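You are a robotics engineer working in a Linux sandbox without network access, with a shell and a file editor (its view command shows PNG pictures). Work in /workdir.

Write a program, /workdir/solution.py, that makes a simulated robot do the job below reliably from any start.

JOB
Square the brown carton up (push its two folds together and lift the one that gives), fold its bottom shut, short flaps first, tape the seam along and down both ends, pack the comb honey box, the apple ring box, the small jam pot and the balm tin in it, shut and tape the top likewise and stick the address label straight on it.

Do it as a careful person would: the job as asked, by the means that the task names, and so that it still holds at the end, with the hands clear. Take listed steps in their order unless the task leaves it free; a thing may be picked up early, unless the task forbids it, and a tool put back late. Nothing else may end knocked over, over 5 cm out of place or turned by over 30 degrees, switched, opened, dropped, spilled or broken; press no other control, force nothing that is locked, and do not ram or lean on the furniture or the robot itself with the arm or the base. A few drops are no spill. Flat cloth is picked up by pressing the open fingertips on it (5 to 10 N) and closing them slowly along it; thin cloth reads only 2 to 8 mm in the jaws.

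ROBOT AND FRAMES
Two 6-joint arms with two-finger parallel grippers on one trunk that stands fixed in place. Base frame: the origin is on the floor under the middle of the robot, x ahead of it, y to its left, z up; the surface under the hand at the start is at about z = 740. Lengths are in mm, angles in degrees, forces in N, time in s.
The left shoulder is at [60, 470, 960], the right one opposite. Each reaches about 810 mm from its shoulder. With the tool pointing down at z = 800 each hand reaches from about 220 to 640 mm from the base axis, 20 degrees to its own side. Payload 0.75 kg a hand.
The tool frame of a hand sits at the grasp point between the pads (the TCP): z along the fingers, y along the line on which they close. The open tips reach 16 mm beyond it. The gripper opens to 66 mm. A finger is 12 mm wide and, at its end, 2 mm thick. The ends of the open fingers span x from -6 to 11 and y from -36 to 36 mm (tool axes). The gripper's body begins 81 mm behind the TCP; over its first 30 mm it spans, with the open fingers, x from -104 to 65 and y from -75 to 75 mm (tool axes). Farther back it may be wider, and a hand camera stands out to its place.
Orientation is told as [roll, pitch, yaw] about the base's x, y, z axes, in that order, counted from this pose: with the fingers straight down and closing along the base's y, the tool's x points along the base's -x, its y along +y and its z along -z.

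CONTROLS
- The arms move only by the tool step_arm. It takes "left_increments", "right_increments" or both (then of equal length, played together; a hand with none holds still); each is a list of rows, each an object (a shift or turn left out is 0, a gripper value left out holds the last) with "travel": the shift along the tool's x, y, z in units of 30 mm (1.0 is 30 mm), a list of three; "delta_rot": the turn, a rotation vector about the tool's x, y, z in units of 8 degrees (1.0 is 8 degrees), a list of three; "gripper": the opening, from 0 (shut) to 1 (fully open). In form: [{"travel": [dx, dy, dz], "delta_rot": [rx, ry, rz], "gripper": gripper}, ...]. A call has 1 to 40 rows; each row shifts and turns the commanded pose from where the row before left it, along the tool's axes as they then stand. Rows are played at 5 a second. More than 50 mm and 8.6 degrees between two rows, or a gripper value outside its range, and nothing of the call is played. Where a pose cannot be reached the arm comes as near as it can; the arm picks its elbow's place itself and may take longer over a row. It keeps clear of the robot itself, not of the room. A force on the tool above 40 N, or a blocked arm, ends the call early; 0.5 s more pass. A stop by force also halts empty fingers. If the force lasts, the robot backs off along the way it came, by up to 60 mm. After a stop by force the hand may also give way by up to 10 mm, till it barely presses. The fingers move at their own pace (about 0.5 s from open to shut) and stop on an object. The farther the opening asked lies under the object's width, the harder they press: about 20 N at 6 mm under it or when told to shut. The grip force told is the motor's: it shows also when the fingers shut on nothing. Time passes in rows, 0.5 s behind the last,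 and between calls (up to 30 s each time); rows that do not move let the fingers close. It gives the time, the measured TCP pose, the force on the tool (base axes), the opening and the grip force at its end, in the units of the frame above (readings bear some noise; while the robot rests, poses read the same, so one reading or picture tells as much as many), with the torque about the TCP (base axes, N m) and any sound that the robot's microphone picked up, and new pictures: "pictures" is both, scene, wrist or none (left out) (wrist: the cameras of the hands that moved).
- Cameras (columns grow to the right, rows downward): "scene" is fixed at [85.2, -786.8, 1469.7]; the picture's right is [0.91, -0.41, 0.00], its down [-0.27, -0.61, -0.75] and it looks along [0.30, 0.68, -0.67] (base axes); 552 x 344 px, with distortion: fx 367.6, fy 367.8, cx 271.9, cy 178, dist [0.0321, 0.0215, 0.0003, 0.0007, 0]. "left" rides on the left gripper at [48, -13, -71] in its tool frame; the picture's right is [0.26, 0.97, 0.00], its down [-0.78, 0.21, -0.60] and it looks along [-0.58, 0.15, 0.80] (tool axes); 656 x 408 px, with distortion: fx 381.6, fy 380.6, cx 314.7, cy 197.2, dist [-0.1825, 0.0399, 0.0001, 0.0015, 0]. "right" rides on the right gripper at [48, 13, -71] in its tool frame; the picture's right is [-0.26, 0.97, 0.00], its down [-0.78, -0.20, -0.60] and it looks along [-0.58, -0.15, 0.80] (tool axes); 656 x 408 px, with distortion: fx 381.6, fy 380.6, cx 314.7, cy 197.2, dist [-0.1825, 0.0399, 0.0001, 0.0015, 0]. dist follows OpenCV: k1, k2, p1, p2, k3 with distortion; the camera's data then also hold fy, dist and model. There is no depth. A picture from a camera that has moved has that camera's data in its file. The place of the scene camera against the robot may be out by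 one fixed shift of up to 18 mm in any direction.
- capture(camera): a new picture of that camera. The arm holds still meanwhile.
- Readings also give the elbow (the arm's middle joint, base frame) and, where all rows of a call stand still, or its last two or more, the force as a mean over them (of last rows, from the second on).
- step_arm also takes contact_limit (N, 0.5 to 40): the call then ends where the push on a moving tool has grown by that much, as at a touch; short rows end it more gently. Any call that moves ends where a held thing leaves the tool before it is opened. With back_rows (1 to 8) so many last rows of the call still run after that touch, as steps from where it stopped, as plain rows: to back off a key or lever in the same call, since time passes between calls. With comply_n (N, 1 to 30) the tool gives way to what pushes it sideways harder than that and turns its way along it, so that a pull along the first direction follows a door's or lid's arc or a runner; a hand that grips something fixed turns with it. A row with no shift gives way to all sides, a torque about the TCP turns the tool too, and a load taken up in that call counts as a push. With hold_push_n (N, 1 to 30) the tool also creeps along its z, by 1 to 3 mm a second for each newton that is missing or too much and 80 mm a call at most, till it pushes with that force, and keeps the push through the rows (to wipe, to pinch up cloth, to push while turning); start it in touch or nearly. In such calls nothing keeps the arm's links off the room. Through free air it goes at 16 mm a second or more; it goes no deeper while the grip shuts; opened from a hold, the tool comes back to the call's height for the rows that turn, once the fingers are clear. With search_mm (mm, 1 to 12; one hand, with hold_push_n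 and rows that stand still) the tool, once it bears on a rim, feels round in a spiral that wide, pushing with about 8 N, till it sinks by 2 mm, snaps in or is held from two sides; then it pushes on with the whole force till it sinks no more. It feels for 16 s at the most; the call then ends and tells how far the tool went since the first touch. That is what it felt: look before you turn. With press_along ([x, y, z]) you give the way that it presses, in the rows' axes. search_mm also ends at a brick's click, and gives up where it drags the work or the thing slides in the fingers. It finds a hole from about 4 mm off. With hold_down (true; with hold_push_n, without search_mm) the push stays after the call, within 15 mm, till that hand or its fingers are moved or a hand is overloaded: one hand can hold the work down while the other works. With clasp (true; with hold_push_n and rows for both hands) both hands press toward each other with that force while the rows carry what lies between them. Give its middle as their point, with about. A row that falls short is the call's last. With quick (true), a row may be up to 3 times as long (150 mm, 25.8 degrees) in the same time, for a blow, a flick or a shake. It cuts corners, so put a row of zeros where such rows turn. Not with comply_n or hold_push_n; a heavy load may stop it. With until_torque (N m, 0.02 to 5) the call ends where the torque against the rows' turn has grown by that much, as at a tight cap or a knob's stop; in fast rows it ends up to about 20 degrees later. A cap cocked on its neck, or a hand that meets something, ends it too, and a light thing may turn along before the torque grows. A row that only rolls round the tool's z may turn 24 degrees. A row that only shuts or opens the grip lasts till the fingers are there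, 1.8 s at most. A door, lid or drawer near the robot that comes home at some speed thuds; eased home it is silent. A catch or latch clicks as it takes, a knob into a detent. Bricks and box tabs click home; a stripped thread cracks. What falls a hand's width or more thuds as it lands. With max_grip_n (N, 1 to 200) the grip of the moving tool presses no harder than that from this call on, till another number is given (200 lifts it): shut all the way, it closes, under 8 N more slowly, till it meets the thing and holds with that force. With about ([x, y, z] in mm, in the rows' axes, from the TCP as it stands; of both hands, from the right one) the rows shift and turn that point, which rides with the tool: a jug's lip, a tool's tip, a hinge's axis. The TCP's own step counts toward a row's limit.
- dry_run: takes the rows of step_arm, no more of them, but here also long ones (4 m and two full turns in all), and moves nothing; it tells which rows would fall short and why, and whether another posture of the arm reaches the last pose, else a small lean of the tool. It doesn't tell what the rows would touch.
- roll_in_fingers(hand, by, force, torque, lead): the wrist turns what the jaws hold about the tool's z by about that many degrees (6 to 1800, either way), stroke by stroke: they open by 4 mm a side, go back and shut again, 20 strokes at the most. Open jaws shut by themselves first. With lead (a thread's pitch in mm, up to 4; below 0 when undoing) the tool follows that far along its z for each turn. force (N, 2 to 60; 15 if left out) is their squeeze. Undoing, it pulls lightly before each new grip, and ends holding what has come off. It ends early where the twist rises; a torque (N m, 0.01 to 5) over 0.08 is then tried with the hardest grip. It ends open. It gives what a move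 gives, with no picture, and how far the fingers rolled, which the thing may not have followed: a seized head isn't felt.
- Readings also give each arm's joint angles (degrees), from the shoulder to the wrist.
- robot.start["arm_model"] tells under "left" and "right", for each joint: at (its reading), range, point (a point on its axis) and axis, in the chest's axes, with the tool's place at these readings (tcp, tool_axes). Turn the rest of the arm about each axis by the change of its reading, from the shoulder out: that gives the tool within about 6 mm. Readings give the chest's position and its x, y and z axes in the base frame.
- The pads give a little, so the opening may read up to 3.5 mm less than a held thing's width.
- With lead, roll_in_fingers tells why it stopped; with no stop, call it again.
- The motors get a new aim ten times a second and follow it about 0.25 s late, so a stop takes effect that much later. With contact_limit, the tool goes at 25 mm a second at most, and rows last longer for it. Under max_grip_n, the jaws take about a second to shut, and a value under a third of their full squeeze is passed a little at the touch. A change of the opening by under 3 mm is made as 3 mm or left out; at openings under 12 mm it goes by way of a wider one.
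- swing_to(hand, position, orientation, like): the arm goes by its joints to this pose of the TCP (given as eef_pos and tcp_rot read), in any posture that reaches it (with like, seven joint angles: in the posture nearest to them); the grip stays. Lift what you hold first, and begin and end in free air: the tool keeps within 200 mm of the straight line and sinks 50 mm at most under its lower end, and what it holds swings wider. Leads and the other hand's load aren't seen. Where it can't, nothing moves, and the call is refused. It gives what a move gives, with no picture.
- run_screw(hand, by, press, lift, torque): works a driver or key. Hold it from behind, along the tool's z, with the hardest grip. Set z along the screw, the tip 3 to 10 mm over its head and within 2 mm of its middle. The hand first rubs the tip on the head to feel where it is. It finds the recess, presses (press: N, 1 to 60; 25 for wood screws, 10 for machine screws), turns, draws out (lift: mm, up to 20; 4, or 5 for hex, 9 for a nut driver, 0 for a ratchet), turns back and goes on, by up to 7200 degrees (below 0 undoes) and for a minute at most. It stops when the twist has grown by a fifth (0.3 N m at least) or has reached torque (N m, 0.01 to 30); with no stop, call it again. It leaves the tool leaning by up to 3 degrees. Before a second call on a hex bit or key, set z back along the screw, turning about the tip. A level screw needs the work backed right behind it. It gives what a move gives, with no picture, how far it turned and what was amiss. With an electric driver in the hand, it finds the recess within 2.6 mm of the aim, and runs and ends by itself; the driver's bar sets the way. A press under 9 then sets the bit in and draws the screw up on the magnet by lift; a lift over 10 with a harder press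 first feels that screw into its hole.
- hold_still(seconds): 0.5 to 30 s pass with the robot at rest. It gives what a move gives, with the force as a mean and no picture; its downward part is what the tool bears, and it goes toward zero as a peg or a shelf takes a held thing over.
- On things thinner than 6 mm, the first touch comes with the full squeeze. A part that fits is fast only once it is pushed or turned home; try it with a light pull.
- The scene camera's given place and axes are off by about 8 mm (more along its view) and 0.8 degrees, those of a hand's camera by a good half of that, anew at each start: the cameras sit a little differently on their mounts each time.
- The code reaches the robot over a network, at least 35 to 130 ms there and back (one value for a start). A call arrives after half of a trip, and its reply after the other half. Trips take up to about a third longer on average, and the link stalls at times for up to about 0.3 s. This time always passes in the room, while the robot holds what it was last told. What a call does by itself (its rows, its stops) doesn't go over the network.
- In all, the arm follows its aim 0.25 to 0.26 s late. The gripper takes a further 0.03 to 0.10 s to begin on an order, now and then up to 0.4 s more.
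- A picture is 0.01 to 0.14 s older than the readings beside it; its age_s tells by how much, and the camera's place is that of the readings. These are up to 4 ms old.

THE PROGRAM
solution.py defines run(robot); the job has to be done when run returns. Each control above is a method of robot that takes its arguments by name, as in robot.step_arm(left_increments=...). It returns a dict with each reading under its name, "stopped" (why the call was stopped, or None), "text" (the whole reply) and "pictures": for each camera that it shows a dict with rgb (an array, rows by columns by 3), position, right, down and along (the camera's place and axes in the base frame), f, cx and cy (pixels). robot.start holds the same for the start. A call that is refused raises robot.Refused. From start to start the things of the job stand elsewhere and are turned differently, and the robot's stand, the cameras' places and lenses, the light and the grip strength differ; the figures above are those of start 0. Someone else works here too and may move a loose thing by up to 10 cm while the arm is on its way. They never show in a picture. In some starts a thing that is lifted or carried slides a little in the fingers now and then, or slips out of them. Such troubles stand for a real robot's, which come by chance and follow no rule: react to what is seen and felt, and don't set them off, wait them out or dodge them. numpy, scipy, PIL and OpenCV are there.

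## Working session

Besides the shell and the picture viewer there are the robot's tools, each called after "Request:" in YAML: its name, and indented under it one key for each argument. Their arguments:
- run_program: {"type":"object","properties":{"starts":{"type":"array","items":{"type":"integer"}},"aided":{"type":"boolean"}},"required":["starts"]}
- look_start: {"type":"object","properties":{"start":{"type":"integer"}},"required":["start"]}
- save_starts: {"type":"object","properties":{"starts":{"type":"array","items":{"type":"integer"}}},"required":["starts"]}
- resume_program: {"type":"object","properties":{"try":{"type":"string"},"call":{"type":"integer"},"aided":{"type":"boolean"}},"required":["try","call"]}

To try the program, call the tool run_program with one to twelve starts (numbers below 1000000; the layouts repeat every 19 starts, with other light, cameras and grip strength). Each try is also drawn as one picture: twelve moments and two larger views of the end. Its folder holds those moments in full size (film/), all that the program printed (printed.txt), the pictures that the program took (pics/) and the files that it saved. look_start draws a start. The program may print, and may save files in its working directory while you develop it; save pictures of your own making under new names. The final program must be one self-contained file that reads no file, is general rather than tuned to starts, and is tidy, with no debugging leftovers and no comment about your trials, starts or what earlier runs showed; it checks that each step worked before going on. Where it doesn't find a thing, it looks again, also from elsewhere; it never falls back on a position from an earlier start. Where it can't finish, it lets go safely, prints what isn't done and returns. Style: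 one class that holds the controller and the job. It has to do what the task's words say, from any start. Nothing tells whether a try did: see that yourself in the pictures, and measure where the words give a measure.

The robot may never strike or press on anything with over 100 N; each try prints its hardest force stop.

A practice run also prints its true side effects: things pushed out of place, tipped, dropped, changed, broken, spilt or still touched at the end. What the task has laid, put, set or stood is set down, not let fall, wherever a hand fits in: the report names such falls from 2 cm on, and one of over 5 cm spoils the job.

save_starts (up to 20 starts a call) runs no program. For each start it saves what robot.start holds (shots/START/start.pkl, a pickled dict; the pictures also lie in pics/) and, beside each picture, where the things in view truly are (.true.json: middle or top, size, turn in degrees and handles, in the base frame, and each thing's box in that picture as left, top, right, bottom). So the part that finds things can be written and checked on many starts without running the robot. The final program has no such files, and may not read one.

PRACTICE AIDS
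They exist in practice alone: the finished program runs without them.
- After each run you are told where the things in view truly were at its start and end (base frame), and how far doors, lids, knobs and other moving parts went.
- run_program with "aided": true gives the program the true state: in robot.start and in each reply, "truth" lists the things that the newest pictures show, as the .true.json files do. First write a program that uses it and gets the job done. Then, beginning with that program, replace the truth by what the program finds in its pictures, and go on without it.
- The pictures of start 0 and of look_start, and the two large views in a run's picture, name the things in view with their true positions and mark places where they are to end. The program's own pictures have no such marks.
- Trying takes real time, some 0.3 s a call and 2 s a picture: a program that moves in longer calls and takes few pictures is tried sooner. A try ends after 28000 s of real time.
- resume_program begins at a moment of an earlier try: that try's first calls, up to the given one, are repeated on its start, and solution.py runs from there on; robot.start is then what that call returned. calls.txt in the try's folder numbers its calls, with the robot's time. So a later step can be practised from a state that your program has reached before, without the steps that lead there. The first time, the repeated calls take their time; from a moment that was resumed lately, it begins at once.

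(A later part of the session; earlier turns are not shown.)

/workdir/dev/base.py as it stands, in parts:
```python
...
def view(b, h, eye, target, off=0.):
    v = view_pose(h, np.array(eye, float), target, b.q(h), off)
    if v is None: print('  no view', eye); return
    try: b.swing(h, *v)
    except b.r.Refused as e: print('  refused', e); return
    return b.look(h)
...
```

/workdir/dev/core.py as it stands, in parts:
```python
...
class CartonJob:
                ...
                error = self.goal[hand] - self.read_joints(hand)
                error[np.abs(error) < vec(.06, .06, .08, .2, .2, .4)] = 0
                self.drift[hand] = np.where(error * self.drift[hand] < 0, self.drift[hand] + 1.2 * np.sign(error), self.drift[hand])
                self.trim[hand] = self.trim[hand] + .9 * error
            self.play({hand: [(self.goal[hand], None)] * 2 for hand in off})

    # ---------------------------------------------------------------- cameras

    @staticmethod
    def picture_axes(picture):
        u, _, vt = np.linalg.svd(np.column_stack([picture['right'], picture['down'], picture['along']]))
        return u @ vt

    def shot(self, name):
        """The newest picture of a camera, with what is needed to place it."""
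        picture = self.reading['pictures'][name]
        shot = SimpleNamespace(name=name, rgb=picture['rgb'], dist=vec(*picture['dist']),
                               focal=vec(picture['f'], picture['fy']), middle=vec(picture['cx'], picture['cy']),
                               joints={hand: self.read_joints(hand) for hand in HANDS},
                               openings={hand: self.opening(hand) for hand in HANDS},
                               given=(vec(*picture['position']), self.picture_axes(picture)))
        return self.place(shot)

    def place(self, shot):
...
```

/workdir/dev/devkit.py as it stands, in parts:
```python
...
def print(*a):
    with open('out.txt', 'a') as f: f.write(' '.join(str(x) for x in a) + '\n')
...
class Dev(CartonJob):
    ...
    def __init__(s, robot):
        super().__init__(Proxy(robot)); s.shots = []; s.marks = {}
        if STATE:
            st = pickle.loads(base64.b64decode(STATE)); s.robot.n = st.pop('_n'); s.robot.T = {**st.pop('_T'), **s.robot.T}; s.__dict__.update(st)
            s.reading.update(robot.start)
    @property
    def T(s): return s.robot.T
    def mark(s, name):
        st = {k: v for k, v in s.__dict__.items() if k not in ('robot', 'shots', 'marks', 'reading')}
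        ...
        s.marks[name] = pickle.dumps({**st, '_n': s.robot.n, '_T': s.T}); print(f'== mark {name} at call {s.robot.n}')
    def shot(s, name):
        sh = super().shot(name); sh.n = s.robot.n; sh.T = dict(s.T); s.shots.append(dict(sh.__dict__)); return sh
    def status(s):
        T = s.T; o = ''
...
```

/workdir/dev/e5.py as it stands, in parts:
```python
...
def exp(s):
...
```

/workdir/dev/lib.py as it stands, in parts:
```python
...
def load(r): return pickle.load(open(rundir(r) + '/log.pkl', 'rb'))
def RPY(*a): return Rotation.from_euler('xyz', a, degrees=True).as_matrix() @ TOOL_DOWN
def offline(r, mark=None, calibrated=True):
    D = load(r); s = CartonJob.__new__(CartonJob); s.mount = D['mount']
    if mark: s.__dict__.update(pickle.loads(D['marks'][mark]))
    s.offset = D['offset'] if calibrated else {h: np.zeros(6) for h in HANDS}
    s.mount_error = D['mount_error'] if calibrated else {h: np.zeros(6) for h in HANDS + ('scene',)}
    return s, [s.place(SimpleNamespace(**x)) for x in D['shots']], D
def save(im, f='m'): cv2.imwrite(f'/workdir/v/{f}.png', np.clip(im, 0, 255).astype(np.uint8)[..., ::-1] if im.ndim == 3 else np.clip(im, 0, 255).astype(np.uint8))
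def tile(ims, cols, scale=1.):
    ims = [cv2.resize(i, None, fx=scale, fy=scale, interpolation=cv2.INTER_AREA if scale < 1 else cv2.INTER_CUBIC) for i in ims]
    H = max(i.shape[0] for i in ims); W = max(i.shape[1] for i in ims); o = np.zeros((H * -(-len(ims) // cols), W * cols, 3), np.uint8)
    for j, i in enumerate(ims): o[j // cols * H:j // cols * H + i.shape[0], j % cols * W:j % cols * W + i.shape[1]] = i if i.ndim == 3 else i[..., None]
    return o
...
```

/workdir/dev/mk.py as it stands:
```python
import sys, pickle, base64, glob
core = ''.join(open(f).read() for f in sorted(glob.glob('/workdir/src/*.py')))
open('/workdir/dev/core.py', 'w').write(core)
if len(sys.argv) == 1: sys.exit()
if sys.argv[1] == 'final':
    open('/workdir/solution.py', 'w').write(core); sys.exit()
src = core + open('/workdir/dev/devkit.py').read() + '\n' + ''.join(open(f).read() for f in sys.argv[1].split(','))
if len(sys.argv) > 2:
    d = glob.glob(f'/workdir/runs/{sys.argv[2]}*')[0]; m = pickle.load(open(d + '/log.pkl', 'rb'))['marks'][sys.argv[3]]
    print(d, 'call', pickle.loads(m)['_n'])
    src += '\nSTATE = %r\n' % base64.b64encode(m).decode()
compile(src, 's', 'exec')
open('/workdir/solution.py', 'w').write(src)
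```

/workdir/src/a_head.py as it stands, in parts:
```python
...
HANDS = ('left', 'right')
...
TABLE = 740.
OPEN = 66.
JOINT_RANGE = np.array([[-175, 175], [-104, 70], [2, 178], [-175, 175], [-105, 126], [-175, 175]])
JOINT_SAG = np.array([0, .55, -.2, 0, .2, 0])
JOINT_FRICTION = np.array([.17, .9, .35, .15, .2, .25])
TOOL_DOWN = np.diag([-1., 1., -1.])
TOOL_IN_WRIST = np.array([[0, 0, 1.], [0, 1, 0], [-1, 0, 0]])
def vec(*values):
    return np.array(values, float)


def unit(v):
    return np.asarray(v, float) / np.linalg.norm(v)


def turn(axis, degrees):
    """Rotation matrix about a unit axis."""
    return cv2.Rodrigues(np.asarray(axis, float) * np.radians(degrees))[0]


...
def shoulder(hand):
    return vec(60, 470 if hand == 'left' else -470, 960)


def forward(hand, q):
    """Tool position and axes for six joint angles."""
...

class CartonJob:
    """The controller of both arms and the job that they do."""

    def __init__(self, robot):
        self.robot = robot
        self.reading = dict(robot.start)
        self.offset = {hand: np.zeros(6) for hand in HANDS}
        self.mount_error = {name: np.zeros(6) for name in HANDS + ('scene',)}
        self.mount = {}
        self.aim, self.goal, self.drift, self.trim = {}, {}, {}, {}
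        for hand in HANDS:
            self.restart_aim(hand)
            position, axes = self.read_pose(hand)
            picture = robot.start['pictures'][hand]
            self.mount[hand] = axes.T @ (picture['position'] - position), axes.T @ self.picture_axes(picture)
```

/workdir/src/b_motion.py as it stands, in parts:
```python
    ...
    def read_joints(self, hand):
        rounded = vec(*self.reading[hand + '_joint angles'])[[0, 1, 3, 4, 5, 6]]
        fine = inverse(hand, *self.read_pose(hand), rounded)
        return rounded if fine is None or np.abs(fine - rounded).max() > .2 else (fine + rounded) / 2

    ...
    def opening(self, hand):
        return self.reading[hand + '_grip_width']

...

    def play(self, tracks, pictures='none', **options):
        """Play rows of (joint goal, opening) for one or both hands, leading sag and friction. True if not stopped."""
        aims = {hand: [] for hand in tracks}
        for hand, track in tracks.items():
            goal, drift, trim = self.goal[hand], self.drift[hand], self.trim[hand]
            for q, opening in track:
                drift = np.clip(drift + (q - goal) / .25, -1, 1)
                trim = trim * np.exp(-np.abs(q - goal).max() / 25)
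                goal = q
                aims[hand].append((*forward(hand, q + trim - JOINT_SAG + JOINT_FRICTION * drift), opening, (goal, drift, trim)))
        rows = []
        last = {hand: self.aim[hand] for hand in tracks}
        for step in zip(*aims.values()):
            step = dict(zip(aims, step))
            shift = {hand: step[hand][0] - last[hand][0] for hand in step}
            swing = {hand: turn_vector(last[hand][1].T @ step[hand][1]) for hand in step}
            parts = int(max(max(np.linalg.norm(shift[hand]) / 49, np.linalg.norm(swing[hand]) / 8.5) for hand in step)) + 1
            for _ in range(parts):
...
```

View /workdir/v/m.png

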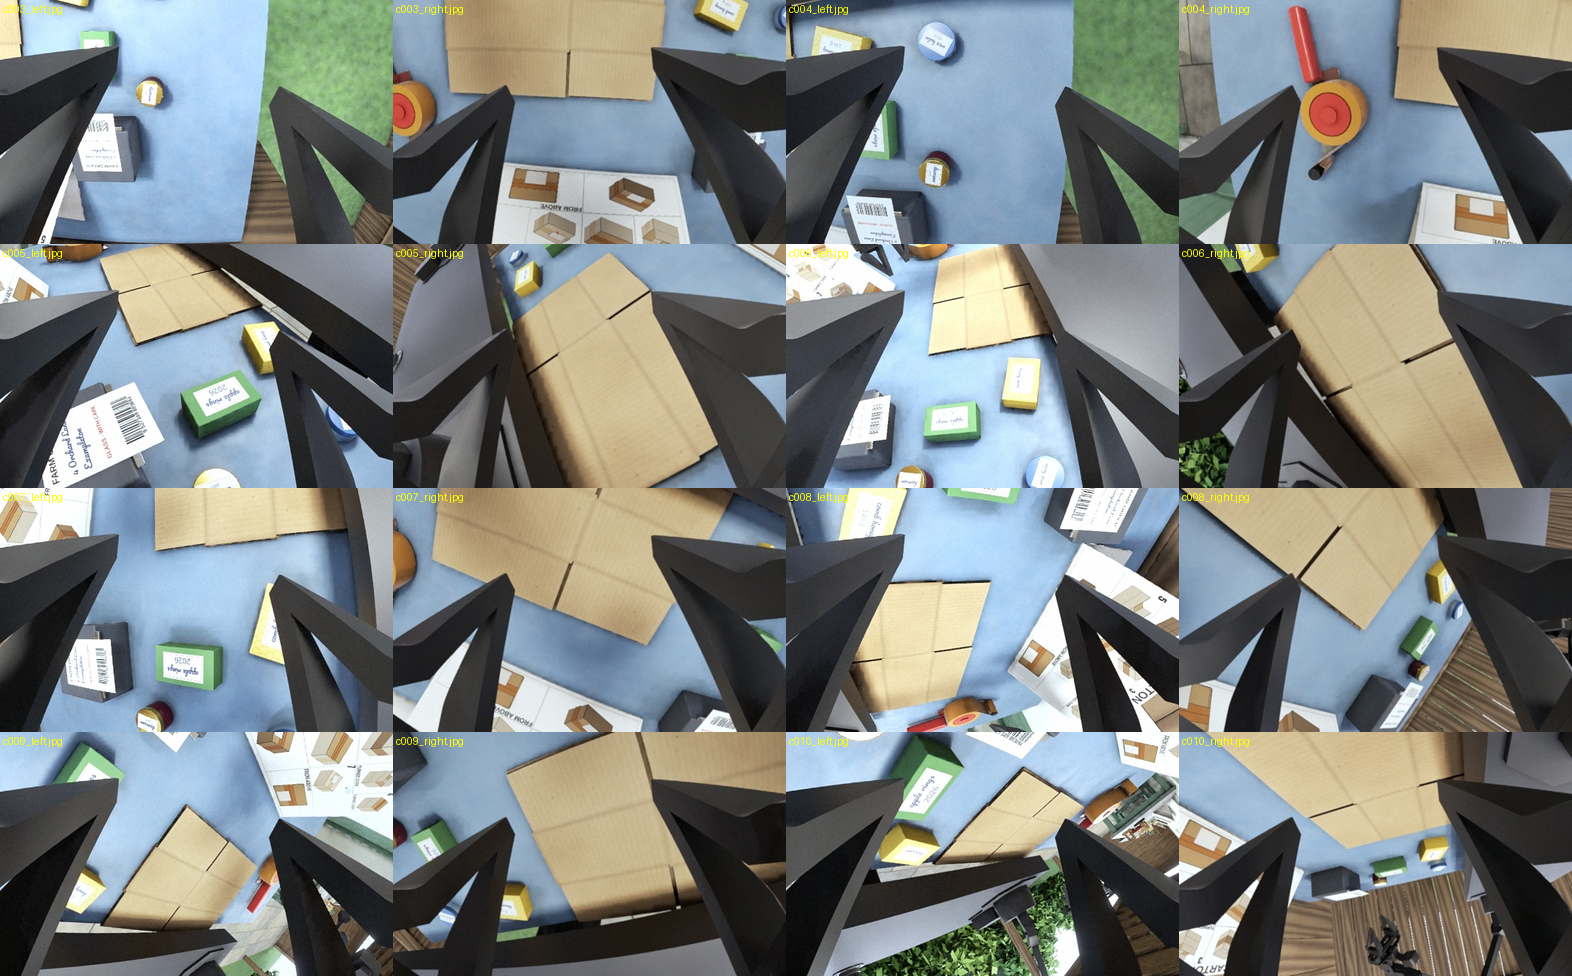

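```bash
cd /workdir/src; python3 - <<'E'
import re
a=open('a_head.py').read()
a=a.replace("""JOINT_SAG = np.array([0, .55, -.2, 0, .2, 0])
JOINT_FRICTION = np.array([.17, .9, .35, .15, .2, .25])
""","")
a=a.replace('''class CartonJob:''','''def block(xs, ys, zs):
    """The corners of a box."""
    return np.array([(x, y, z) for x in xs for y in ys for z in zs], float)


class CartonJob:''')
open('a_head.py','w').write(a)
b=open('b_motion.py').read()
b=b.replace("forward(hand, q + trim - JOINT_SAG + JOINT_FRICTION * drift)","forward(hand, q + trim + self.lead(hand, q, drift))")
b=b.replace('''    def play(self''','''    @staticmethod
    def lead(hand, q, drift):
        """How far the command has to be ahead of the joints to make up for their sag and friction."""
        position, axes = forward(hand, q)
        reach = np.hypot(*(position - 130 * axes[:, 2] - shoulder(hand))[:2])
        return vec(.17, .2 + .0019 * reach, .42, .28, .26, .25) * drift - vec(0, .0026 * reach, .55, -.1, -.1, 0)

    def play(self''')
open('b_motion.py','w').write(b)
E
cat > c_camera.py <<'E'

    # ---------------------------------------------------------------- cameras

    @staticmethod
    def picture_axes(picture):
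        u, _, vt = np.linalg.svd(np.column_stack([picture['right'], picture['down'], picture['along']]))
        return u @ vt

    def look(self, *names):
        """New shots from the named cameras, with the arms at rest."""
        hands = [name for name in names if name in HANDS]
        if hands:
            self.play({hand: [(self.goal[hand], None)] for hand in hands}, pictures='both' if 'scene' in names else 'wrist')
        else:
            self.reading.update(self.robot.capture(camera='scene'))
        return [self.shot(name) for name in names]

    def shot(self, name):
        """The newest picture of a camera, with what is needed to place it."""
        return self.develop(name, self.reading['pictures'][name], {hand: self.read_joints(hand) for hand in HANDS},
                            {hand: self.opening(hand) for hand in HANDS})

    def develop(self, name, picture, joints, openings):
        """Take the lens distortion out of a picture and work out its colours."""
        height, width = picture['rgb'].shape[:2]
        size = (width, height) if name == 'scene' else (width + 100, height + 60)
        shot = SimpleNamespace(name=name, joints=joints, openings=openings, focal=picture['f'], middle=vec(*size) / 2,
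                               given=(vec(*picture['position']), self.picture_axes(picture)))
        lens = np.array([[picture['f'], 0, picture['cx']], [0, picture['fy'], picture['cy']], [0, 0, 1]])
        pinhole = np.array([[shot.focal, 0, shot.middle[0]], [0, shot.focal, shot.middle[1]], [0, 0, 1]])
        columns, rows = cv2.initUndistortRectifyMap(lens, vec(*picture['dist']), None, pinhole, size, cv2.CV_32FC1)
        shot.inside = (columns > 1) & (columns < width - 2) & (rows > 1) & (rows < height - 2)
        shot.rgb = cv2.GaussianBlur(cv2.remap(picture['rgb'].astype(np.float32), columns, rows, cv2.INTER_LINEAR), (0, 0), .6)
        red, _, blue = cv2.split(shot.rgb)
        shot.light = shot.rgb.mean(axis=2) / 255
        shot.warm = (red - blue) / (red + blue + 20)
        return self.place(shot)

    def place(self, shot):
        """Give a shot its camera's true place."""
        error = self.mount_error[shot.name]
        if shot.name == 'scene':
            shot.eye, shot.axes = shot.given[0] + error[:3], turn(error[3:], 1) @ shot.given[1]
        else:
            position, axes = forward(shot.name, shot.joints[shot.name] + self.offset[shot.name])
            shot.eye = position + axes @ (self.mount[shot.name][0] + error[:3])
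            shot.axes = axes @ turn(error[3:], 1) @ self.mount[shot.name][1]
        return shot

    @staticmethod
    def project(shot, points):
        local = (points - shot.eye) @ shot.axes
        return shot.middle + shot.focal * local[..., :2] / np.maximum(local[..., 2:], 5)

    @staticmethod
    def on_plane(shot, pixels, point, normal=Z):
        """Where the rays through these pixels meet a plane."""
        flat = (np.asarray(pixels, float) - shot.middle) / shot.focal
        rays = np.concatenate([flat, np.ones_like(flat[..., :1])], axis=-1) @ shot.axes.T
        return shot.eye + rays * ((point - shot.eye) @ normal / (rays @ normal))[..., None]

    @staticmethod
    def sample(image, pixels):
        pixels = pixels.astype(np.float32)
        return cv2.remap(image.astype(np.float32), pixels[..., 0], pixels[..., 1], cv2.INTER_LINEAR)

    def outline(self, shot, solids):
        """The pixels that convex solids cover."""
        mask = np.zeros(shot.light.shape, np.uint8)
        for solid in solids:
            depth = (solid - shot.eye) @ shot.axes[:, 2] - 12
            front, behind = solid[depth > 0], solid[depth <= 0]
            if len(front):
                share = depth[depth > 0, None] / (depth[depth > 0, None] - depth[None, depth <= 0])
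                cut = (front[:, None] + share[..., None] * (behind[None] - front[:, None])).reshape(-1, 3)
                pixels = self.project(shot, np.vstack([front, cut]))
                cv2.fillConvexPoly(mask, cv2.convexHull(np.round(pixels * 4).astype(np.int32)), 1, shift=2)
        return mask
E
cd ../dev; python3 - <<'E'
a=open('devkit.py').read()
a=a.replace("""    def shot(s, name):
        sh = super().shot(name); sh.n = s.robot.n; sh.T = dict(s.T); s.shots.append(dict(sh.__dict__)); return sh
""","""    def develop(s, *a):
        s.shots.append(dict(args=a, n=s.robot.n, T=dict(s.T))); return super().develop(*a)
""")
open('devkit.py','w').write(a)
a=open('lib.py').read()
a=a.replace("""    return s, [s.place(SimpleNamespace(**x)) for x in D['shots']], D""","""    shots = []
    for x in D['shots']:
        if ns is not None and x['n'] not in ns: continue
        if 'args' not in x:
            x['args'] = (x['name'], dict(rgb=x['rgb'], f=x['focal'][0], fy=x['focal'][1], cx=x['middle'][0], cy=x['middle'][1], dist=x['dist'], position=x['given'][0], right=x['given'][1][:, 0], down=x['given'][1][:, 1], along=x['given'][1][:, 2]), x['joints'], x['openings'])
        sh = s.develop(*x['args']); sh.n = x['n']; sh.T = x['T']; shots.append(sh)
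    return s, shots, D""").replace("calibrated=True)","calibrated=True, ns=None)")
open('lib.py','w').write(a)
E
python3 mk.py; cat > t7.py <<'E'
from lib import *
ims=[]
for k in (0,3,6,8):
    s,S,D=offline(f'009_start{k}')
    for i in (2,7,4):
        sh=S[i]; ims.append(np.dstack([np.clip(128+sh.warm*400,0,255)]*3)) 
save(tile(ims,3,.6))
s,S,D=offline(f'009_start5'); print([(x.name,x.n) for x in S]); print(s.mount)
E
python3 t7.py
```

```text
[('left', 3), ('right', 3), ('left', 4), ('right', 4), ('scene', 4), ('left', 5), ('right', 5), ('left', 6), ('right', 6), ('left', 7), ('right', 7), ('left', 8), ('right', 8), ('left', 9), ('right', 9), ('left', 10), ('right', 10), ('scene', 10)]
{'left': (array([ 48.3, -12.5, -71. ]), array([[ 0.3, -0.8, -0.6],
       [ 1. ,  0.2,  0.2],
       [ 0. , -0.6,  0.8]])), 'right': (array([ 48. ,  12.5, -70.3]), array([[-0.3, -0.8, -0.6],
       [ 1. , -0.2, -0.2],
       [ 0. , -0.6,  0.8]]))}
```

View /workdir/v/m.png

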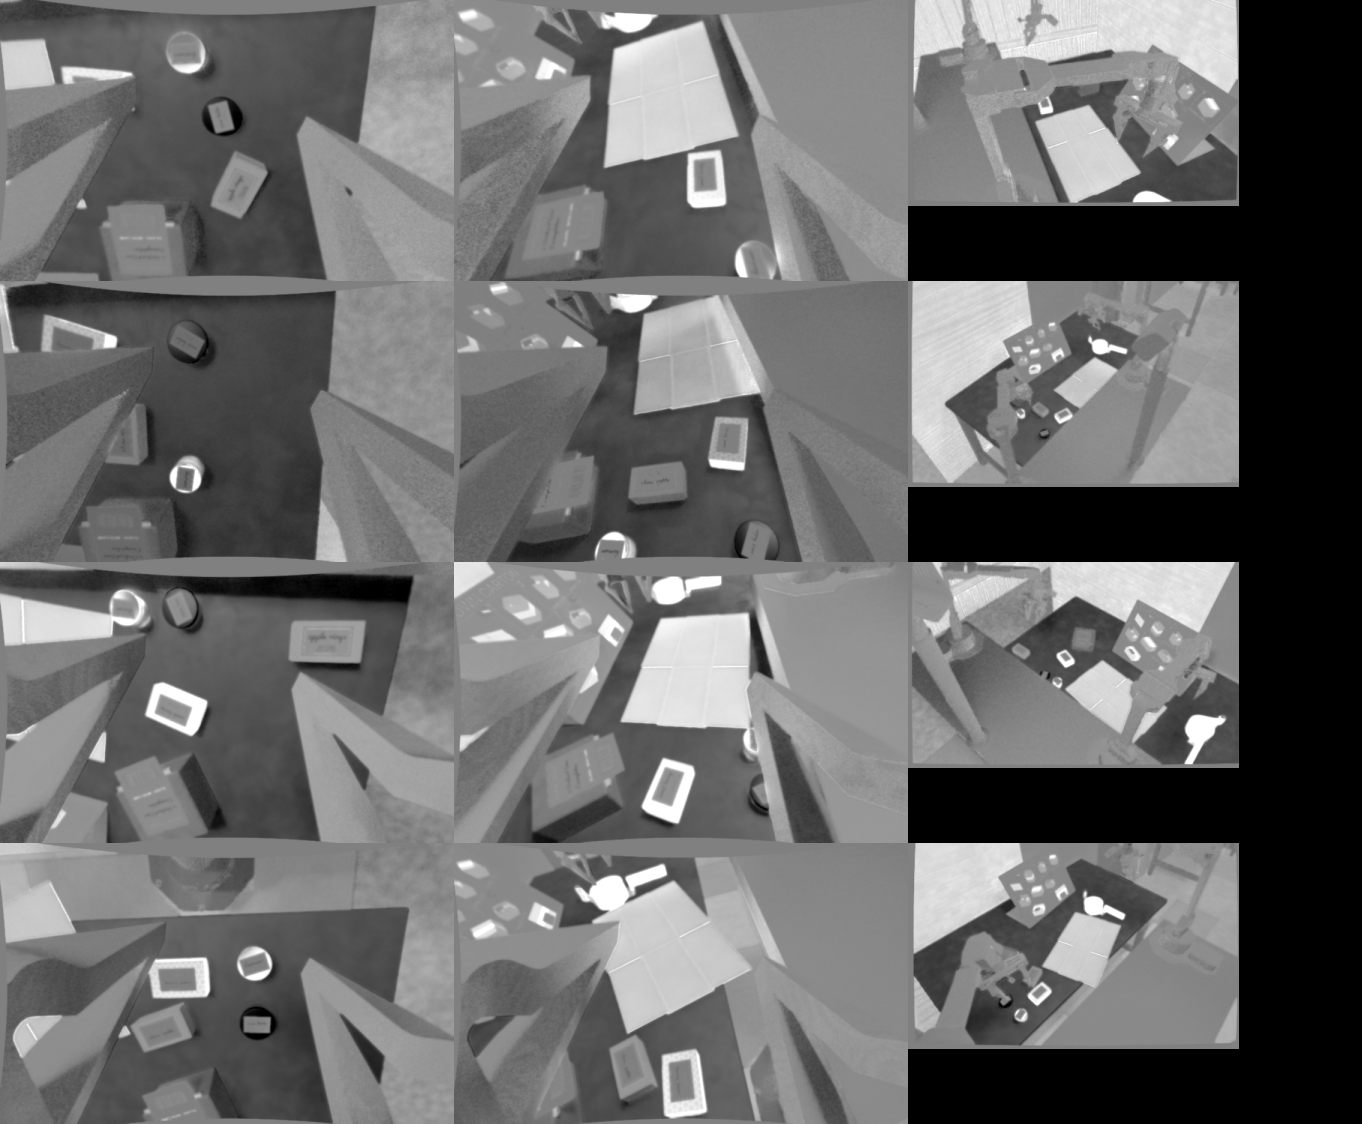

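```bash
cd /workdir/dev; python3 - <<'E'
from lib import *
D=load('009_start5'); T=D['log'][-1]['T']
for n,t in T.items():
    if 'wall' in n or 'flap' in n or 'gun' in n or 'inside' in n: print({k:v for k,v in t.items() if k not in('box',)})
for k in range(10):
    T=load(f'009_start{k}')['log'][-1]['T']; print(k,T.get('leaflet',{}).get('centre'),T.get('leaflet',{}).get('yaw'),[ (n,t.get('centre'),t.get('size')) for n,t in T.items() if not any(w in n for w in('gun','label','honey','apple','jam','balm','wall','flap','carton','inside','leaflet'))])
E
```

```text
{'name': 'brown carton inside', 'top': [313.0, -145.0, 828.0], 'size': [228.0, 158.0], 'yaw': -90.0}
{'name': 'brown carton left wall', 'centre': [358.0, -110.0, 749.0], 'moves': 'turns', 'axis': [-1.0, 0.0, 0.0], 'pivot': [358.0, -195.0, 750.0], 'now': 2.0, 'shut_open': [90.0, 0.0]}
{'name': 'brown carton left bottom flap', 'centre': [268.0, -110.0, 749.0], 'handles': [[233.0, -137.0, 750.0]], 'moves': 'turns', 'axis': [0.0, -1.0, 0.03], 'pivot': [311.0, -110.0, 749.0], 'now': 0.0, 'shut_open': [90.0, 0.0]}
{'name': 'brown carton front bottom flap', 'centre': [264.0, -145.0, 742.0], 'handles': [[229.0, -106.0, 742.0]], 'moves': 'turns', 'axis': [0.0, 1.0, 0.0], 'pivot': [307.0, -145.0, 742.0], 'now': 0.0, 'shut_open': [90.0, 0.0]}
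{'name': 'brown carton left top flap', 'centre': [448.0, -110.0, 749.0], 'handles': [[483.0, -110.0, 749.0]], 'moves': 'turns', 'axis': [0.0, 1.0, -0.03], 'pivot': [405.0, -110.0, 749.0], 'now': 0.0, 'shut_open': [90.0, 0.0]}
{'name': 'brown carton back wall', 'centre': [358.0, -315.0, 752.0], 'moves': 'turns', 'axis': [-1.0, 0.0, 0.0], 'pivot': [358.0, -435.0, 750.0], 'now': 178.0, 'shut_open': [90.0, 0.0]}
{'name': 'brown carton back bottom flap', 'centre': [264.0, -315.0, 752.0], 'handles': [[229.0, -354.0, 752.0]], 'moves': 'turns', 'axis': [0.0, -1.0, 0.0], 'pivot': [307.0, -315.0, 752.0], 'now': 0.0, 'shut_open': [90.0, 0.0]}
{'name': 'brown carton front top flap', 'centre': [452.0, -145.0, 742.0], 'handles': [[487.0, -145.0, 742.0]], 'moves': 'turns', 'axis': [0.0, -1.0, 0.0], 'pivot': [409.0, -145.0, 742.0], 'now': 0.0, 'shut_open': [90.0, 0.0]}
{'name': 'brown carton back top flap', 'centre': [452.0, -315.0, 752.0], 'handles': [[487.0, -315.0, 752.0]], 'moves': 'turns', 'axis': [0.0, 1.0, 0.0], 'pivot': [409.0, -315.0, 752.0], 'now': 0.0, 'shut_open': [90.0, 0.0]}
{'name': 'red tape gun', 'centre': [392.0, -576.0, 769.0], 'size': [307.0, 125.0, 58.0], 'yaw': 10.0, 'tilt': 0, 'foot_top_z': [740.0, 798.0], 'handles': [[303.0, -609.0, 769.0]]}
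{'name': 'brown carton right top flap', 'centre': [448.0, -350.0, 745.0], 'handles': [[483.0, -350.0, 745.0]], 'moves': 'turns', 'axis': [0.0, -1.0, 0.03], 'pivot': [405.0, -350.0, 745.0], 'now': -0.0, 'shut_open': [90.0, 0.0]}
{'name': 'brown carton right bottom flap', 'centre': [268.0, -350.0, 745.0], 'handles': [[233.0, -323.0, 744.0]], 'moves': 'turns', 'axis': [0.0, 1.0, -0.03], 'pivot': [311.0, -350.0, 745.0], 'now': -0.0, 'shut_open': [90.0, 0.0]}
{'name': 'brown carton right wall', 'centre': [358.0, -350.0, 745.0], 'moves': 'turns', 'axis': [-1.0, 0.0, 0.0], 'pivot': [358.0, -265.0, 743.0], 'now': 2.0, 'shut_open': [90.0, 0.0]}
0 None None []
1 None None []
2 [690.0, -326.0, 873.0] -94.0 []
3 [686.0, -302.0, 873.0] -96.0 []
4 [726.0, -243.0, 873.0] -85.0 []
5 [737.0, -250.0, 873.0] -90.0 []
6 [678.0, -307.0, 873.0] -94.0 []
7 None None []
8 None None []
9 None None []
```

```bash
cd /workdir/src; python3 - <<'E'
a=open('a_head.py').read()
a=a.replace("""OPEN = 66.
""","""OPEN = 66.
LENGTH, WIDTH, FLAP, CARD = 240., 170., 85., 3.6
""")
open('a_head.py','w').write(a)
E
cat > d_fit.py <<'E'

    # ---------------------------------------------------------------- fitting shapes to pictures

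    def hand_solids(self, hand, joints, opening):
        """The two fingers and the body of a gripper."""
        position, axes = forward(hand, joints + self.offset[hand])
        finger = np.vstack([block((-7, 11), (0, 3), [16]), block((-27, 27), (0, 27), [-45]), block((-27, 27), (0, 27), [-70])])
        solids = [(finger + Y * opening / 2) * (1, side, 1) for side in (-1, 1)]
        solids += [block((-27, 27), (-76, 76), (-66, -100)), block((-104, 65), (-32, 32), (-70, -140)), block((-32, 32), (-32, 32), (-100, -240))]
        return [position + solid @ axes.T for solid in solids]

    def unhidden(self, shot, margin=9):
        """The pixels of a shot that no gripper covers."""
        solids = []
        for hand in HANDS:
            parts = self.hand_solids(hand, shot.joints[hand], shot.openings[hand])
            solids += parts[:2] if hand == shot.name else parts
        hidden = self.outline(shot, solids)
        return shot.inside & (cv2.distanceTransform(1 - hidden, cv2.DIST_L2, 3) > (3 if shot.name == 'scene' else margin))

    def rim_samples(self, shot, solids, spacing=9.):
        """Spots along the joint outline of convex solids, as pairs of corners, shares between them and outward normals."""
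        covered = self.outline(shot, solids)
        spots, base = [], 0
        for solid in solids:
            pixels = self.project(shot, solid)
            depth = (solid - shot.eye) @ shot.axes[:, 2]
            ring = cv2.convexHull(pixels.astype(np.float32), returnPoints=False).ravel()
            for a, b in zip(ring, np.roll(ring, -1)):
                along = pixels[b] - pixels[a]
                length = np.linalg.norm(along)
                if length > 2 and min(depth[a], depth[b]) > 20:
                    count = int(min(length, 600) / spacing) + 1
                    spots += [(base + a, base + b, (i + .5) / count, along[1] / length, -along[0] / length) for i in range(count)]
            base += len(solid)
        spots = np.array(spots).reshape(-1, 5)
        if not len(spots):
            return spots
        outside = self.spot_pixels(shot, np.vstack(solids), spots) + 3.5 * spots[:, 3:]
        return spots[(self.sample(1 - covered, outside[None])[0] > .9)]

    def spot_pixels(self, shot, corners, spots):
        first, second = corners[spots[:, 0].astype(int)], corners[spots[:, 1].astype(int)]
        return self.project(shot, first + spots[:, 2:3] * (second - first))

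    def match_rim(self, shot, solids, paint, reach):
        """Find, along the normals of the outline, where the painted region truly ends."""
        inner, outer, contrast = paint
        spots = self.rim_samples(shot, solids)
        if not len(spots):
            return spots, np.zeros((0, 2)), 0
        pixels = self.spot_pixels(shot, np.vstack(solids), spots)
        steps = np.arange(-reach - 4, reach + 4.1, .5)
        line = pixels[:, None] + steps[:, None] * spots[:, None, 3:]
        inner, outer, contrast, seen = (self.sample(image, line) for image in (inner, outer, contrast, shot.seen))

        def shifted(rows, by):
            return rows[:, 8 + by:rows.shape[1] - 8 + by]

        strength = np.abs(shifted(contrast, -2) - shifted(contrast, 2))
        fits = (shifted(inner, -7) > .5) & (shifted(outer, 7) > .5) & (np.minimum(shifted(seen, -8), shifted(seen, 8)) > .99)
        best = np.argmax(strength * fits * np.exp(-.5 * (steps[8:-8] / reach) ** 2), axis=1)
        index = np.arange(len(spots))
        best = np.clip(best, 1, strength.shape[1] - 2)
        before, peak, after = (strength[index, best + k] for k in (-1, 0, 1))
        found = steps[8:-8][best] + .5 * np.clip(.5 * (before - after) / np.minimum(before - 2 * peak + after, -1e-6), -1, 1)
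        good = fits[index, best] & (peak > 6)
        return spots[good], (pixels + found[:, None] * spots[:, 3:])[good], int((seen[:, len(steps) // 2] > .99).sum())

    def fit(self, shots, build, start, spread, paint, reaches=(20, 10, 5, 3)):
        """Adjust the numbers of a shape till its outline lies on the edges in the shots.

        build turns the numbers into solids; spread tells how far each may stray from start. Gives the numbers,
        the count of outline spots that agree and the count of those in view.
        """
        numbers, start, spread = np.array(start, float), np.array(start, float), np.array(spread, float)
        paints = [paint(shot) for shot in shots]
        agree = in_view = 0
        for reach in reaches:
            solids = build(numbers)
            matches = [self.match_rim(shot, solids, colours, reach) for shot, colours in zip(shots, paints)]
            in_view = sum(count for _, _, count in matches)

            def misses(values):
                corners = np.vstack(build(values))
                return np.concatenate([((self.spot_pixels(shot, corners, spots) - pixels) * spots[:, 3:]).sum(axis=1)
                                       for shot, (spots, pixels, _) in zip(shots, matches)])

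            miss = misses(numbers)
            slopes = np.column_stack([(misses(numbers + .01 * nudge) - miss) / .01 for nudge in np.eye(len(numbers))])
            step = np.zeros(len(numbers))
            for scale in (reach / 2, reach / 3, reach / 5, reach / 6, reach / 6):
                weight = 1 / (1 + ((miss + slopes @ step) / max(scale, .7)) ** 2) / max(2, reach / 2) ** 2
                step = -np.linalg.solve(slopes.T @ (slopes * weight[:, None]) + np.diag(spread ** -2),
                                        slopes.T @ (weight * miss) + (numbers - start) / spread ** 2)
            numbers += step
            agree = int((np.abs(miss + slopes @ step) < 2).sum())
        build(numbers)
        return numbers, agree, in_view

    # ---------------------------------------------------------------- the carton's shape

    @staticmethod
    def carton_solids(middle, axes, square=90., flaps=np.zeros((2, 4))):
        """Walls and flaps. The carton's x runs left to right, y bottom to top, z from its front wall to its back wall.

        flaps holds the bottom's and the top's angles in the order front, right, back, left.
        """
        side = WIDTH * vec(np.cos(np.radians(square)), 0, np.sin(np.radians(square)))
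        left, right = vec(-LENGTH, 0, -WIDTH) / 2, vec(LENGTH, 0, -WIDTH) / 2
        ring = [left, right, right + side, left + side, left]
        solids = []
        for wall, (a, b) in enumerate(zip(ring, ring[1:])):
            half, along = np.linalg.norm(b - a) / 2, unit(b - a)
            out = vec(along[2], 0, -along[0])
            height = 47. if wall % 2 else 51.
            centre = (a + b + CARD * out) / 2
            solids.append(centre + block((-half, half), (-height, height), (-CARD / 2, CARD / 2)) @ [along, Y, out])
            for end, angle in zip((-Y, Y), np.radians(flaps[:, wall])):
                away, face = end * np.cos(angle) - out * np.sin(angle), out * np.cos(angle) + end * np.sin(angle)
                solids.append(centre + height * end + block((3 - half, half - 3), (0, FLAP), (-CARD / 2, CARD / 2)) @ [along, away, face])
        return [middle + solid @ axes.T for solid in solids]

    def lying_carton(self, x, y, yaw, square=2., flaps=np.zeros((2, 4))):
        return self.carton_solids(vec(x, y, TABLE + CARD + WIDTH / 2), turn(Z, yaw), square, flaps)

    @staticmethod
    def card_on_table(shot):
        return (shot.warm > .11) & (shot.warm < .55), shot.warm < -.07, shot.rgb[..., 0] - shot.rgb[..., 2]

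    def find_flat_carton(self, shots):
        """A rough place and turn of the flat carton: where the most card and the least table fall inside its outline."""
        xs, ys = np.arange(0, 900, 6.), np.arange(-800, 500, 6.)
        grid = np.stack(np.meshgrid(xs, ys, [TABLE + 10], indexing='ij'), axis=-1)[:, :, 0]
        votes, weights = 0., 0.
        for shot in shots:
            card, table, _ = self.card_on_table(shot)
            pixels = self.project(shot, grid)
            nearness = (400 / np.linalg.norm(grid - shot.eye, axis=2)) ** 2 * ((grid - shot.eye) @ shot.axes[:, 2] > 50)
            votes = votes + nearness * self.sample((card * 1. - table) * shot.seen, pixels)
            weights = weights + nearness * self.sample((card | table) * shot.seen, pixels)
        votes = (votes / (weights + .3)).astype(np.float32)
        cells = np.stack(np.meshgrid(*[np.arange(-50, 51) * 6.] * 2, indexing='ij'), axis=-1)
        best = -np.inf, None
        for yaw in range(-170, -9, 3):
            beyond = (np.abs(cells @ turn(Z, yaw)[:2, :2]) - ((LENGTH + WIDTH) / 2, 135)).max(axis=2)
            score = cv2.filter2D(votes, -1, ((beyond < 0) - .7 * ((beyond >= 0) & (beyond < 35))).astype(np.float32), borderType=cv2.BORDER_CONSTANT)
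            i, j = np.unravel_index(score.argmax(), score.shape)
            if score[i, j] > best[0]:
                best = score[i, j], vec(*(vec(xs[i], ys[j]) - turn(Z, yaw)[:2, 0] * WIDTH / 2), yaw)
        return best[1]

    def calibrate(self, shots):
        """Fit the joint offsets and camera mounts together with the flat carton. Gives its place, or None."""
        def build(numbers):
            for index, hand in enumerate(HANDS):
                self.offset[hand], self.mount_error[hand] = numbers[3 + 12 * index:][:12].reshape(2, 6).copy()
            self.mount_error['scene'] = numbers[27:].copy()
            for shot in shots:
                self.place(shot)
            return self.lying_carton(*numbers[:3])

        for shot in shots:
            shot.seen = self.unhidden(shot, margin=0)
        start = np.r_[self.find_flat_carton(shots), np.zeros(30)]
        spread = np.r_[100, 100, 20, ([2.] * 6 + [4.] * 3 + [.5] * 3) * 2, [12.] * 3, [.8] * 3]
        numbers, agree, in_view = self.fit(shots, build, start, spread, self.card_on_table, (60, 45, 30, 20, 12, 8, 5, 3, 3))
        self.quality = agree, in_view
        return numbers[:3] if agree > 400 and agree > .5 * in_view else None
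E
cd ../dev; python3 mk.py; cat >> lib.py <<'E'
def draw(s, sh, solids, col=(255, 0, 255)):
    im = sh.rgb.clip(0, 255).astype(np.uint8).copy()
    if hasattr(sh, 'seen'): im[~sh.seen] //= 2
    for so in solids:
        cs, _ = cv2.findContours(s.outline(sh, [so]), cv2.RETR_EXTERNAL, cv2.CHAIN_APPROX_SIMPLE); cv2.drawContours(im, cs, -1, col, 1)
    cv2.putText(im, f'{sh.n} {sh.name}', (5, 20), 0, .7, (255, 255, 0), 2); return im
E
cat > t8.py <<'E'
from lib import *
np.set_printoptions(precision=2)
for k in range(10):
    s,S,D=offline(f'009_start{k}'); t=D['log'][-1]['T']['brown carton']; t0=time.time()
    for sh in S: sh.seen=s.unhidden(sh,0)
    tr=vec(*t['centre'][:2],t['yaw']); c0=s.find_flat_carton(S); c=s.calibrate(S)
    print(k,(c0-tr).round(),None if c is None else c-tr,s.quality,round(time.time()-t0,1),'\n   L',s.offset['left'],s.mount_error['left'],'\n   R',s.offset['right'],s.mount_error['right'])
    if k==3: save(tile([draw(s,sh,s.lying_carton(*tr)+s.hand_solids(sh.name,sh.joints[sh.name],66)[:2]) for sh in S if sh.name!='scene'][4:13],3,.7))
E
python3 t8.py
```

```text
0 [-5. -4.  1.] [5.14 2.43 0.44] (1696, 1941) 1.4 
   L [ 0.38  0.38 -0.12 -2.47 -0.19 -0.98] [-2.88  2.91  8.3  -0.12 -0.16  0.03] 
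   R [ 1.27  0.12 -0.23 -2.07 -1.86 -4.86] [ 2.42  3.59 -3.28 -0.13 -0.13 -0.34]
1 [-2.  4. -3.] [4.1  3.1  0.81] (1696, 1938) 1.5 
   L [-0.67  0.24 -0.02  0.12  0.61 -0.66] [ 0.05  1.02  4.47 -0.3  -0.04  0.03] 
   R [ 1.35  0.31 -0.24 -1.5  -2.18 -0.15] [-1.56 -5.08  1.94 -0.09 -0.25  0.05]
2 [ 2.  5. -2.] [8.46 3.11 1.27] (1193, 1875) 1.4 
   L [-0.82  0.45 -0.43  0.33  0.28  2.42] [ 1.38 -1.86 -0.82  0.31  0.02 -0.13] 
   R [ 1.    0.18 -0.43 -0.99 -2.58 -1.51] [ 1.73 -1.87 -8.66 -0.62 -0.24 -0.06]
3 [ 3. 18.  2.] [-4.01  0.78  0.41] (1242, 1818) 1.4 
   L [ 0.41  0.46 -0.32 -1.25  1.52 -0.53] [-4.97 -0.58  4.31  0.02 -0.26  0.06] 
   R [ 1.88  0.11  0.08 -3.8   0.09  1.46] [-1.91  2.12 -3.85  0.04  0.03  0.06]
4 [-12.   3.   3.] [-3.85 -0.58  0.3 ] (1467, 1986) 1.4 
   L [-1.07 -0.28  0.57  2.77  0.88 -0.22] [-1.91 -3.04  1.58  0.22 -0.07  0.06] 
   R [-0.35 -0.24  0.7   1.24 -0.44  2.71] [ 0.01 -1.53 -0.04  0.18  0.56  0.19]
5 [-5.  6.  1.] None (883, 1924) 1.5 
   L [-1.69 -0.23  0.85  4.37 -0.44 -0.73] [ 2.12  5.15  4.49 -0.01  0.18 -0.03] 
   R [ 1.24 -0.17  0.27 -2.7  -0.97  0.53] [ 0.6   1.31 -2.17 -0.24  0.3   0.02]
6 [-3. 13.  4.] [ 0.92 -4.45 -0.62] (1363, 1841) 1.4 
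   L [-1.56  0.09 -0.46  6.07 -1.18  0.8 ] [ 1.05  2.6  -3.76 -0.08 -0.39 -0.09] 
   R [ 0.12  0.12  0.12 -2.27  0.21  1.88] [-2.77  1.57 -1.4  -0.2  -0.15  0.09]
7 [-2.  5.  0.] [ 0.2  -0.43  0.24] (1151, 1800) 1.3 
   L [-0.82 -0.08 -0.05  2.64 -0.17 -1.44] [-3.88 -1.57  2.38 -0.38 -0.21  0.12] 
   R [ 0.1  -0.3   0.25 -0.13 -0.43  1.27] [-1.54  1.98 -1.14 -0.23  0.26  0.05]
8 [  5. -10.  -1.] [-7.78 -0.1  -0.79] (1362, 2054) 1.4 
   L [ 0.43 -0.14  0.71 -0.45  0.19 -1.48] [ 2.29 -4.54 -5.1   0.05 -0.33  0.14] 
   R [-1.54  0.3  -0.05  3.88  2.25 -3.41] [-5.74 -1.33  3.5  -0.38 -0.07 -0.22]
9 [ 7. -0.  1.] [-5.65 -0.5   0.  ] (1223, 1949) 1.4 
   L [ 0.24  0.25  0.19 -0.69  0.63 -1.79] [-4.59  3.28  1.82  0.19 -0.26  0.09] 
   R [ 0.18 -0.01 -0.06 -0.76  1.7   2.06] [ 5.1   0.97 -9.45  0.29  0.21  0.13]
```

View /workdir/v/m.png

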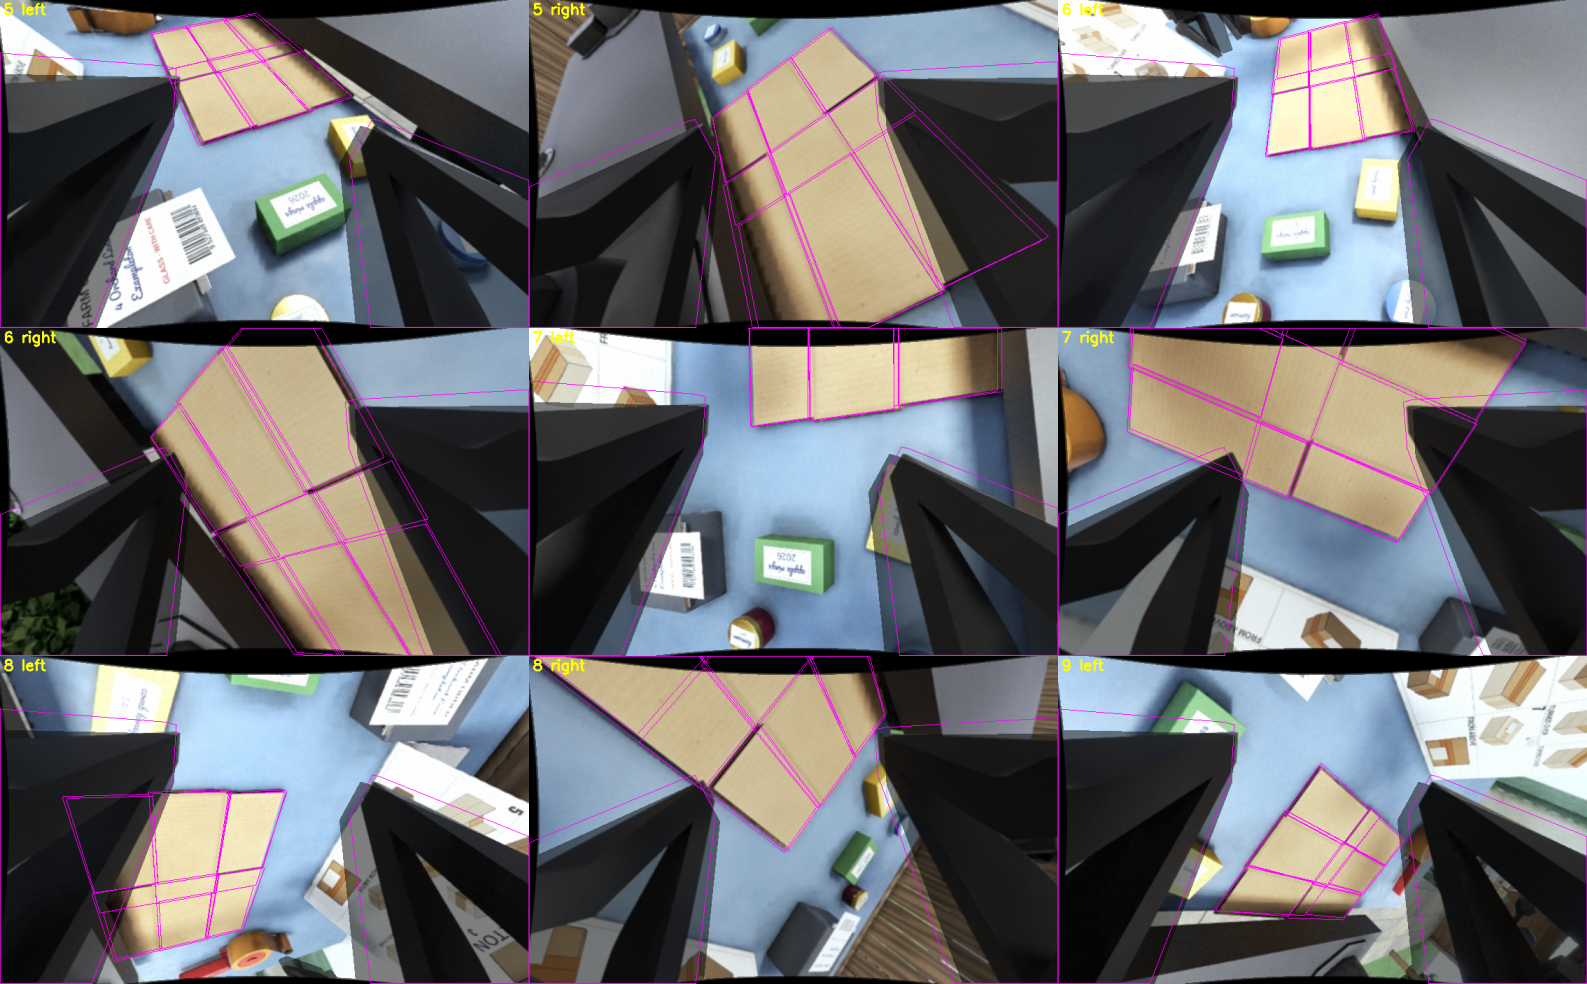

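```bash
cd /workdir/dev; cat > t9.py <<'E'
from lib import *
np.set_printoptions(precision=2)
for k in (5,2):
    s,S,D=offline(f'009_start{k}'); t=D['log'][-1]['T']['brown carton']
    s.quality=0
    orig=s.fit; res={}
    def fit(*a,**kw): r=orig(*a,**kw); res['n']=r[0]; return r
    s.fit=fit; s.calibrate(S); c=res['n'][:3]; so=s.lying_carton(*c); ims=[]
    for sh in S:
        sp,px,n=s.match_rim(sh,so,s.card_on_table(sh),6)
        m=((s.spot_pixels(sh,np.vstack(so),sp)-px)*sp[:,3:]).sum(1) if len(sp) else np.zeros(1)
        print(k,sh.n,sh.name,n,len(sp),'med',np.median(m).round(2),'mad',np.median(np.abs(m)).round(2), 'warm',np.percentile(sh.warm[sh.seen],[10,30]))
        im=draw(s,sh,[])
        for p,q,mm in zip(px,sp,m): cv2.line(im,tuple(p.astype(int)),tuple((p+q[3:]*mm*10).astype(int)),(255,0,0) if mm>0 else (0,255,0),1)
        ims.append(im)
    if k==5: save(tile(ims[5:14],3,.7))
E
python3 t9.py
```

```text
5 3 left 21 6 med -1.25 mad 1.25 warm [-0.12 -0.1 ]
5 3 right 99 40 med -0.23 mad 0.35 warm [-0.09 -0.06]
5 4 left 49 18 med 0.86 mad 0.9 warm [-0.16 -0.1 ]
5 4 right 29 1 med -1.3 mad 1.3 warm [-0.09 -0.07]
5 4 scene 100 0 med 0.0 mad 0.0 warm [-0.05  0.06]
5 5 left 120 68 med -0.04 mad 0.51 warm [-0.08  0.  ]
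5 5 right 128 52 med -0.92 mad 0.95 warm [-0.08 -0.04]
5 6 left 149 109 med 0.13 mad 0.54 warm [-0.09  0.  ]
5 6 right 101 63 med 0.18 mad 0.22 warm [-0.07  0.06]
5 7 left 120 87 med -0.02 mad 0.34 warm [-0.12 -0.04]
5 7 right 136 64 med 0.02 mad 0.28 warm [-0.1  -0.07]
5 8 left 183 129 med 0.07 mad 0.6 warm [-0.11 -0.08]
5 8 right 153 68 med 0.0 mad 0.7 warm [-0.07  0.04]
5 9 left 124 101 med -0.27 mad 0.51 warm [-0.09  0.01]
5 9 right 101 35 med -0.13 mad 0.23 warm [-0.07  0.1 ]
5 10 left 104 69 med -0.2 mad 0.5 warm [-0.07  0.02]
5 10 right 134 50 med 0.16 mad 0.91 warm [-0.07  0.06]
5 10 scene 83 0 med 0.0 mad 0.0 warm [-0.04  0.06]
2 3 left 21 5 med -3.0 mad 3.0 warm [-0.14 -0.11]
2 3 right 132 122 med -0.43 mad 0.58 warm [-0.13 -0.09]
2 4 left 22 5 med -0.05 mad 0.05 warm [-0.18 -0.09]
2 4 right 47 7 med -0.11 mad 0.11 warm [-0.12 -0.1 ]
2 4 scene 99 63 med -0.06 mad 0.51 warm [-0.09  0.03]
2 5 left 132 77 med 0.0 mad 1.0 warm [-0.08 -0.02]
2 5 right 153 77 med 0.0 mad 1.0 warm [-0.1  -0.06]
2 6 left 153 112 med 0.04 mad 0.67 warm [-0.08 -0.03]
2 6 right 107 47 med 0.66 mad 0.77 warm [-0.09  0.03]
2 7 left 113 83 med -0.04 mad 0.4 warm [-0.16 -0.08]
2 7 right 124 108 med -0.05 mad 0.34 warm [-0.15 -0.09]
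2 8 left 148 116 med 0.08 mad 0.47 warm [-0.12 -0.09]
2 8 right 114 110 med -0.01 mad 0.27 warm [-0.11 -0.07]
2 9 left 132 102 med 0.13 mad 0.55 warm [-0.09  0.01]
2 9 right 84 51 med -0.09 mad 0.41 warm [-0.1   0.03]
2 10 left 126 75 med -0.41 mad 0.76 warm [-0.07 -0.03]
2 10 right 100 87 med 0.02 mad 0.56 warm [-0.1   0.05]
2 10 scene 74 40 med -0.4 mad 0.48 warm [-0.09  0.03]
```

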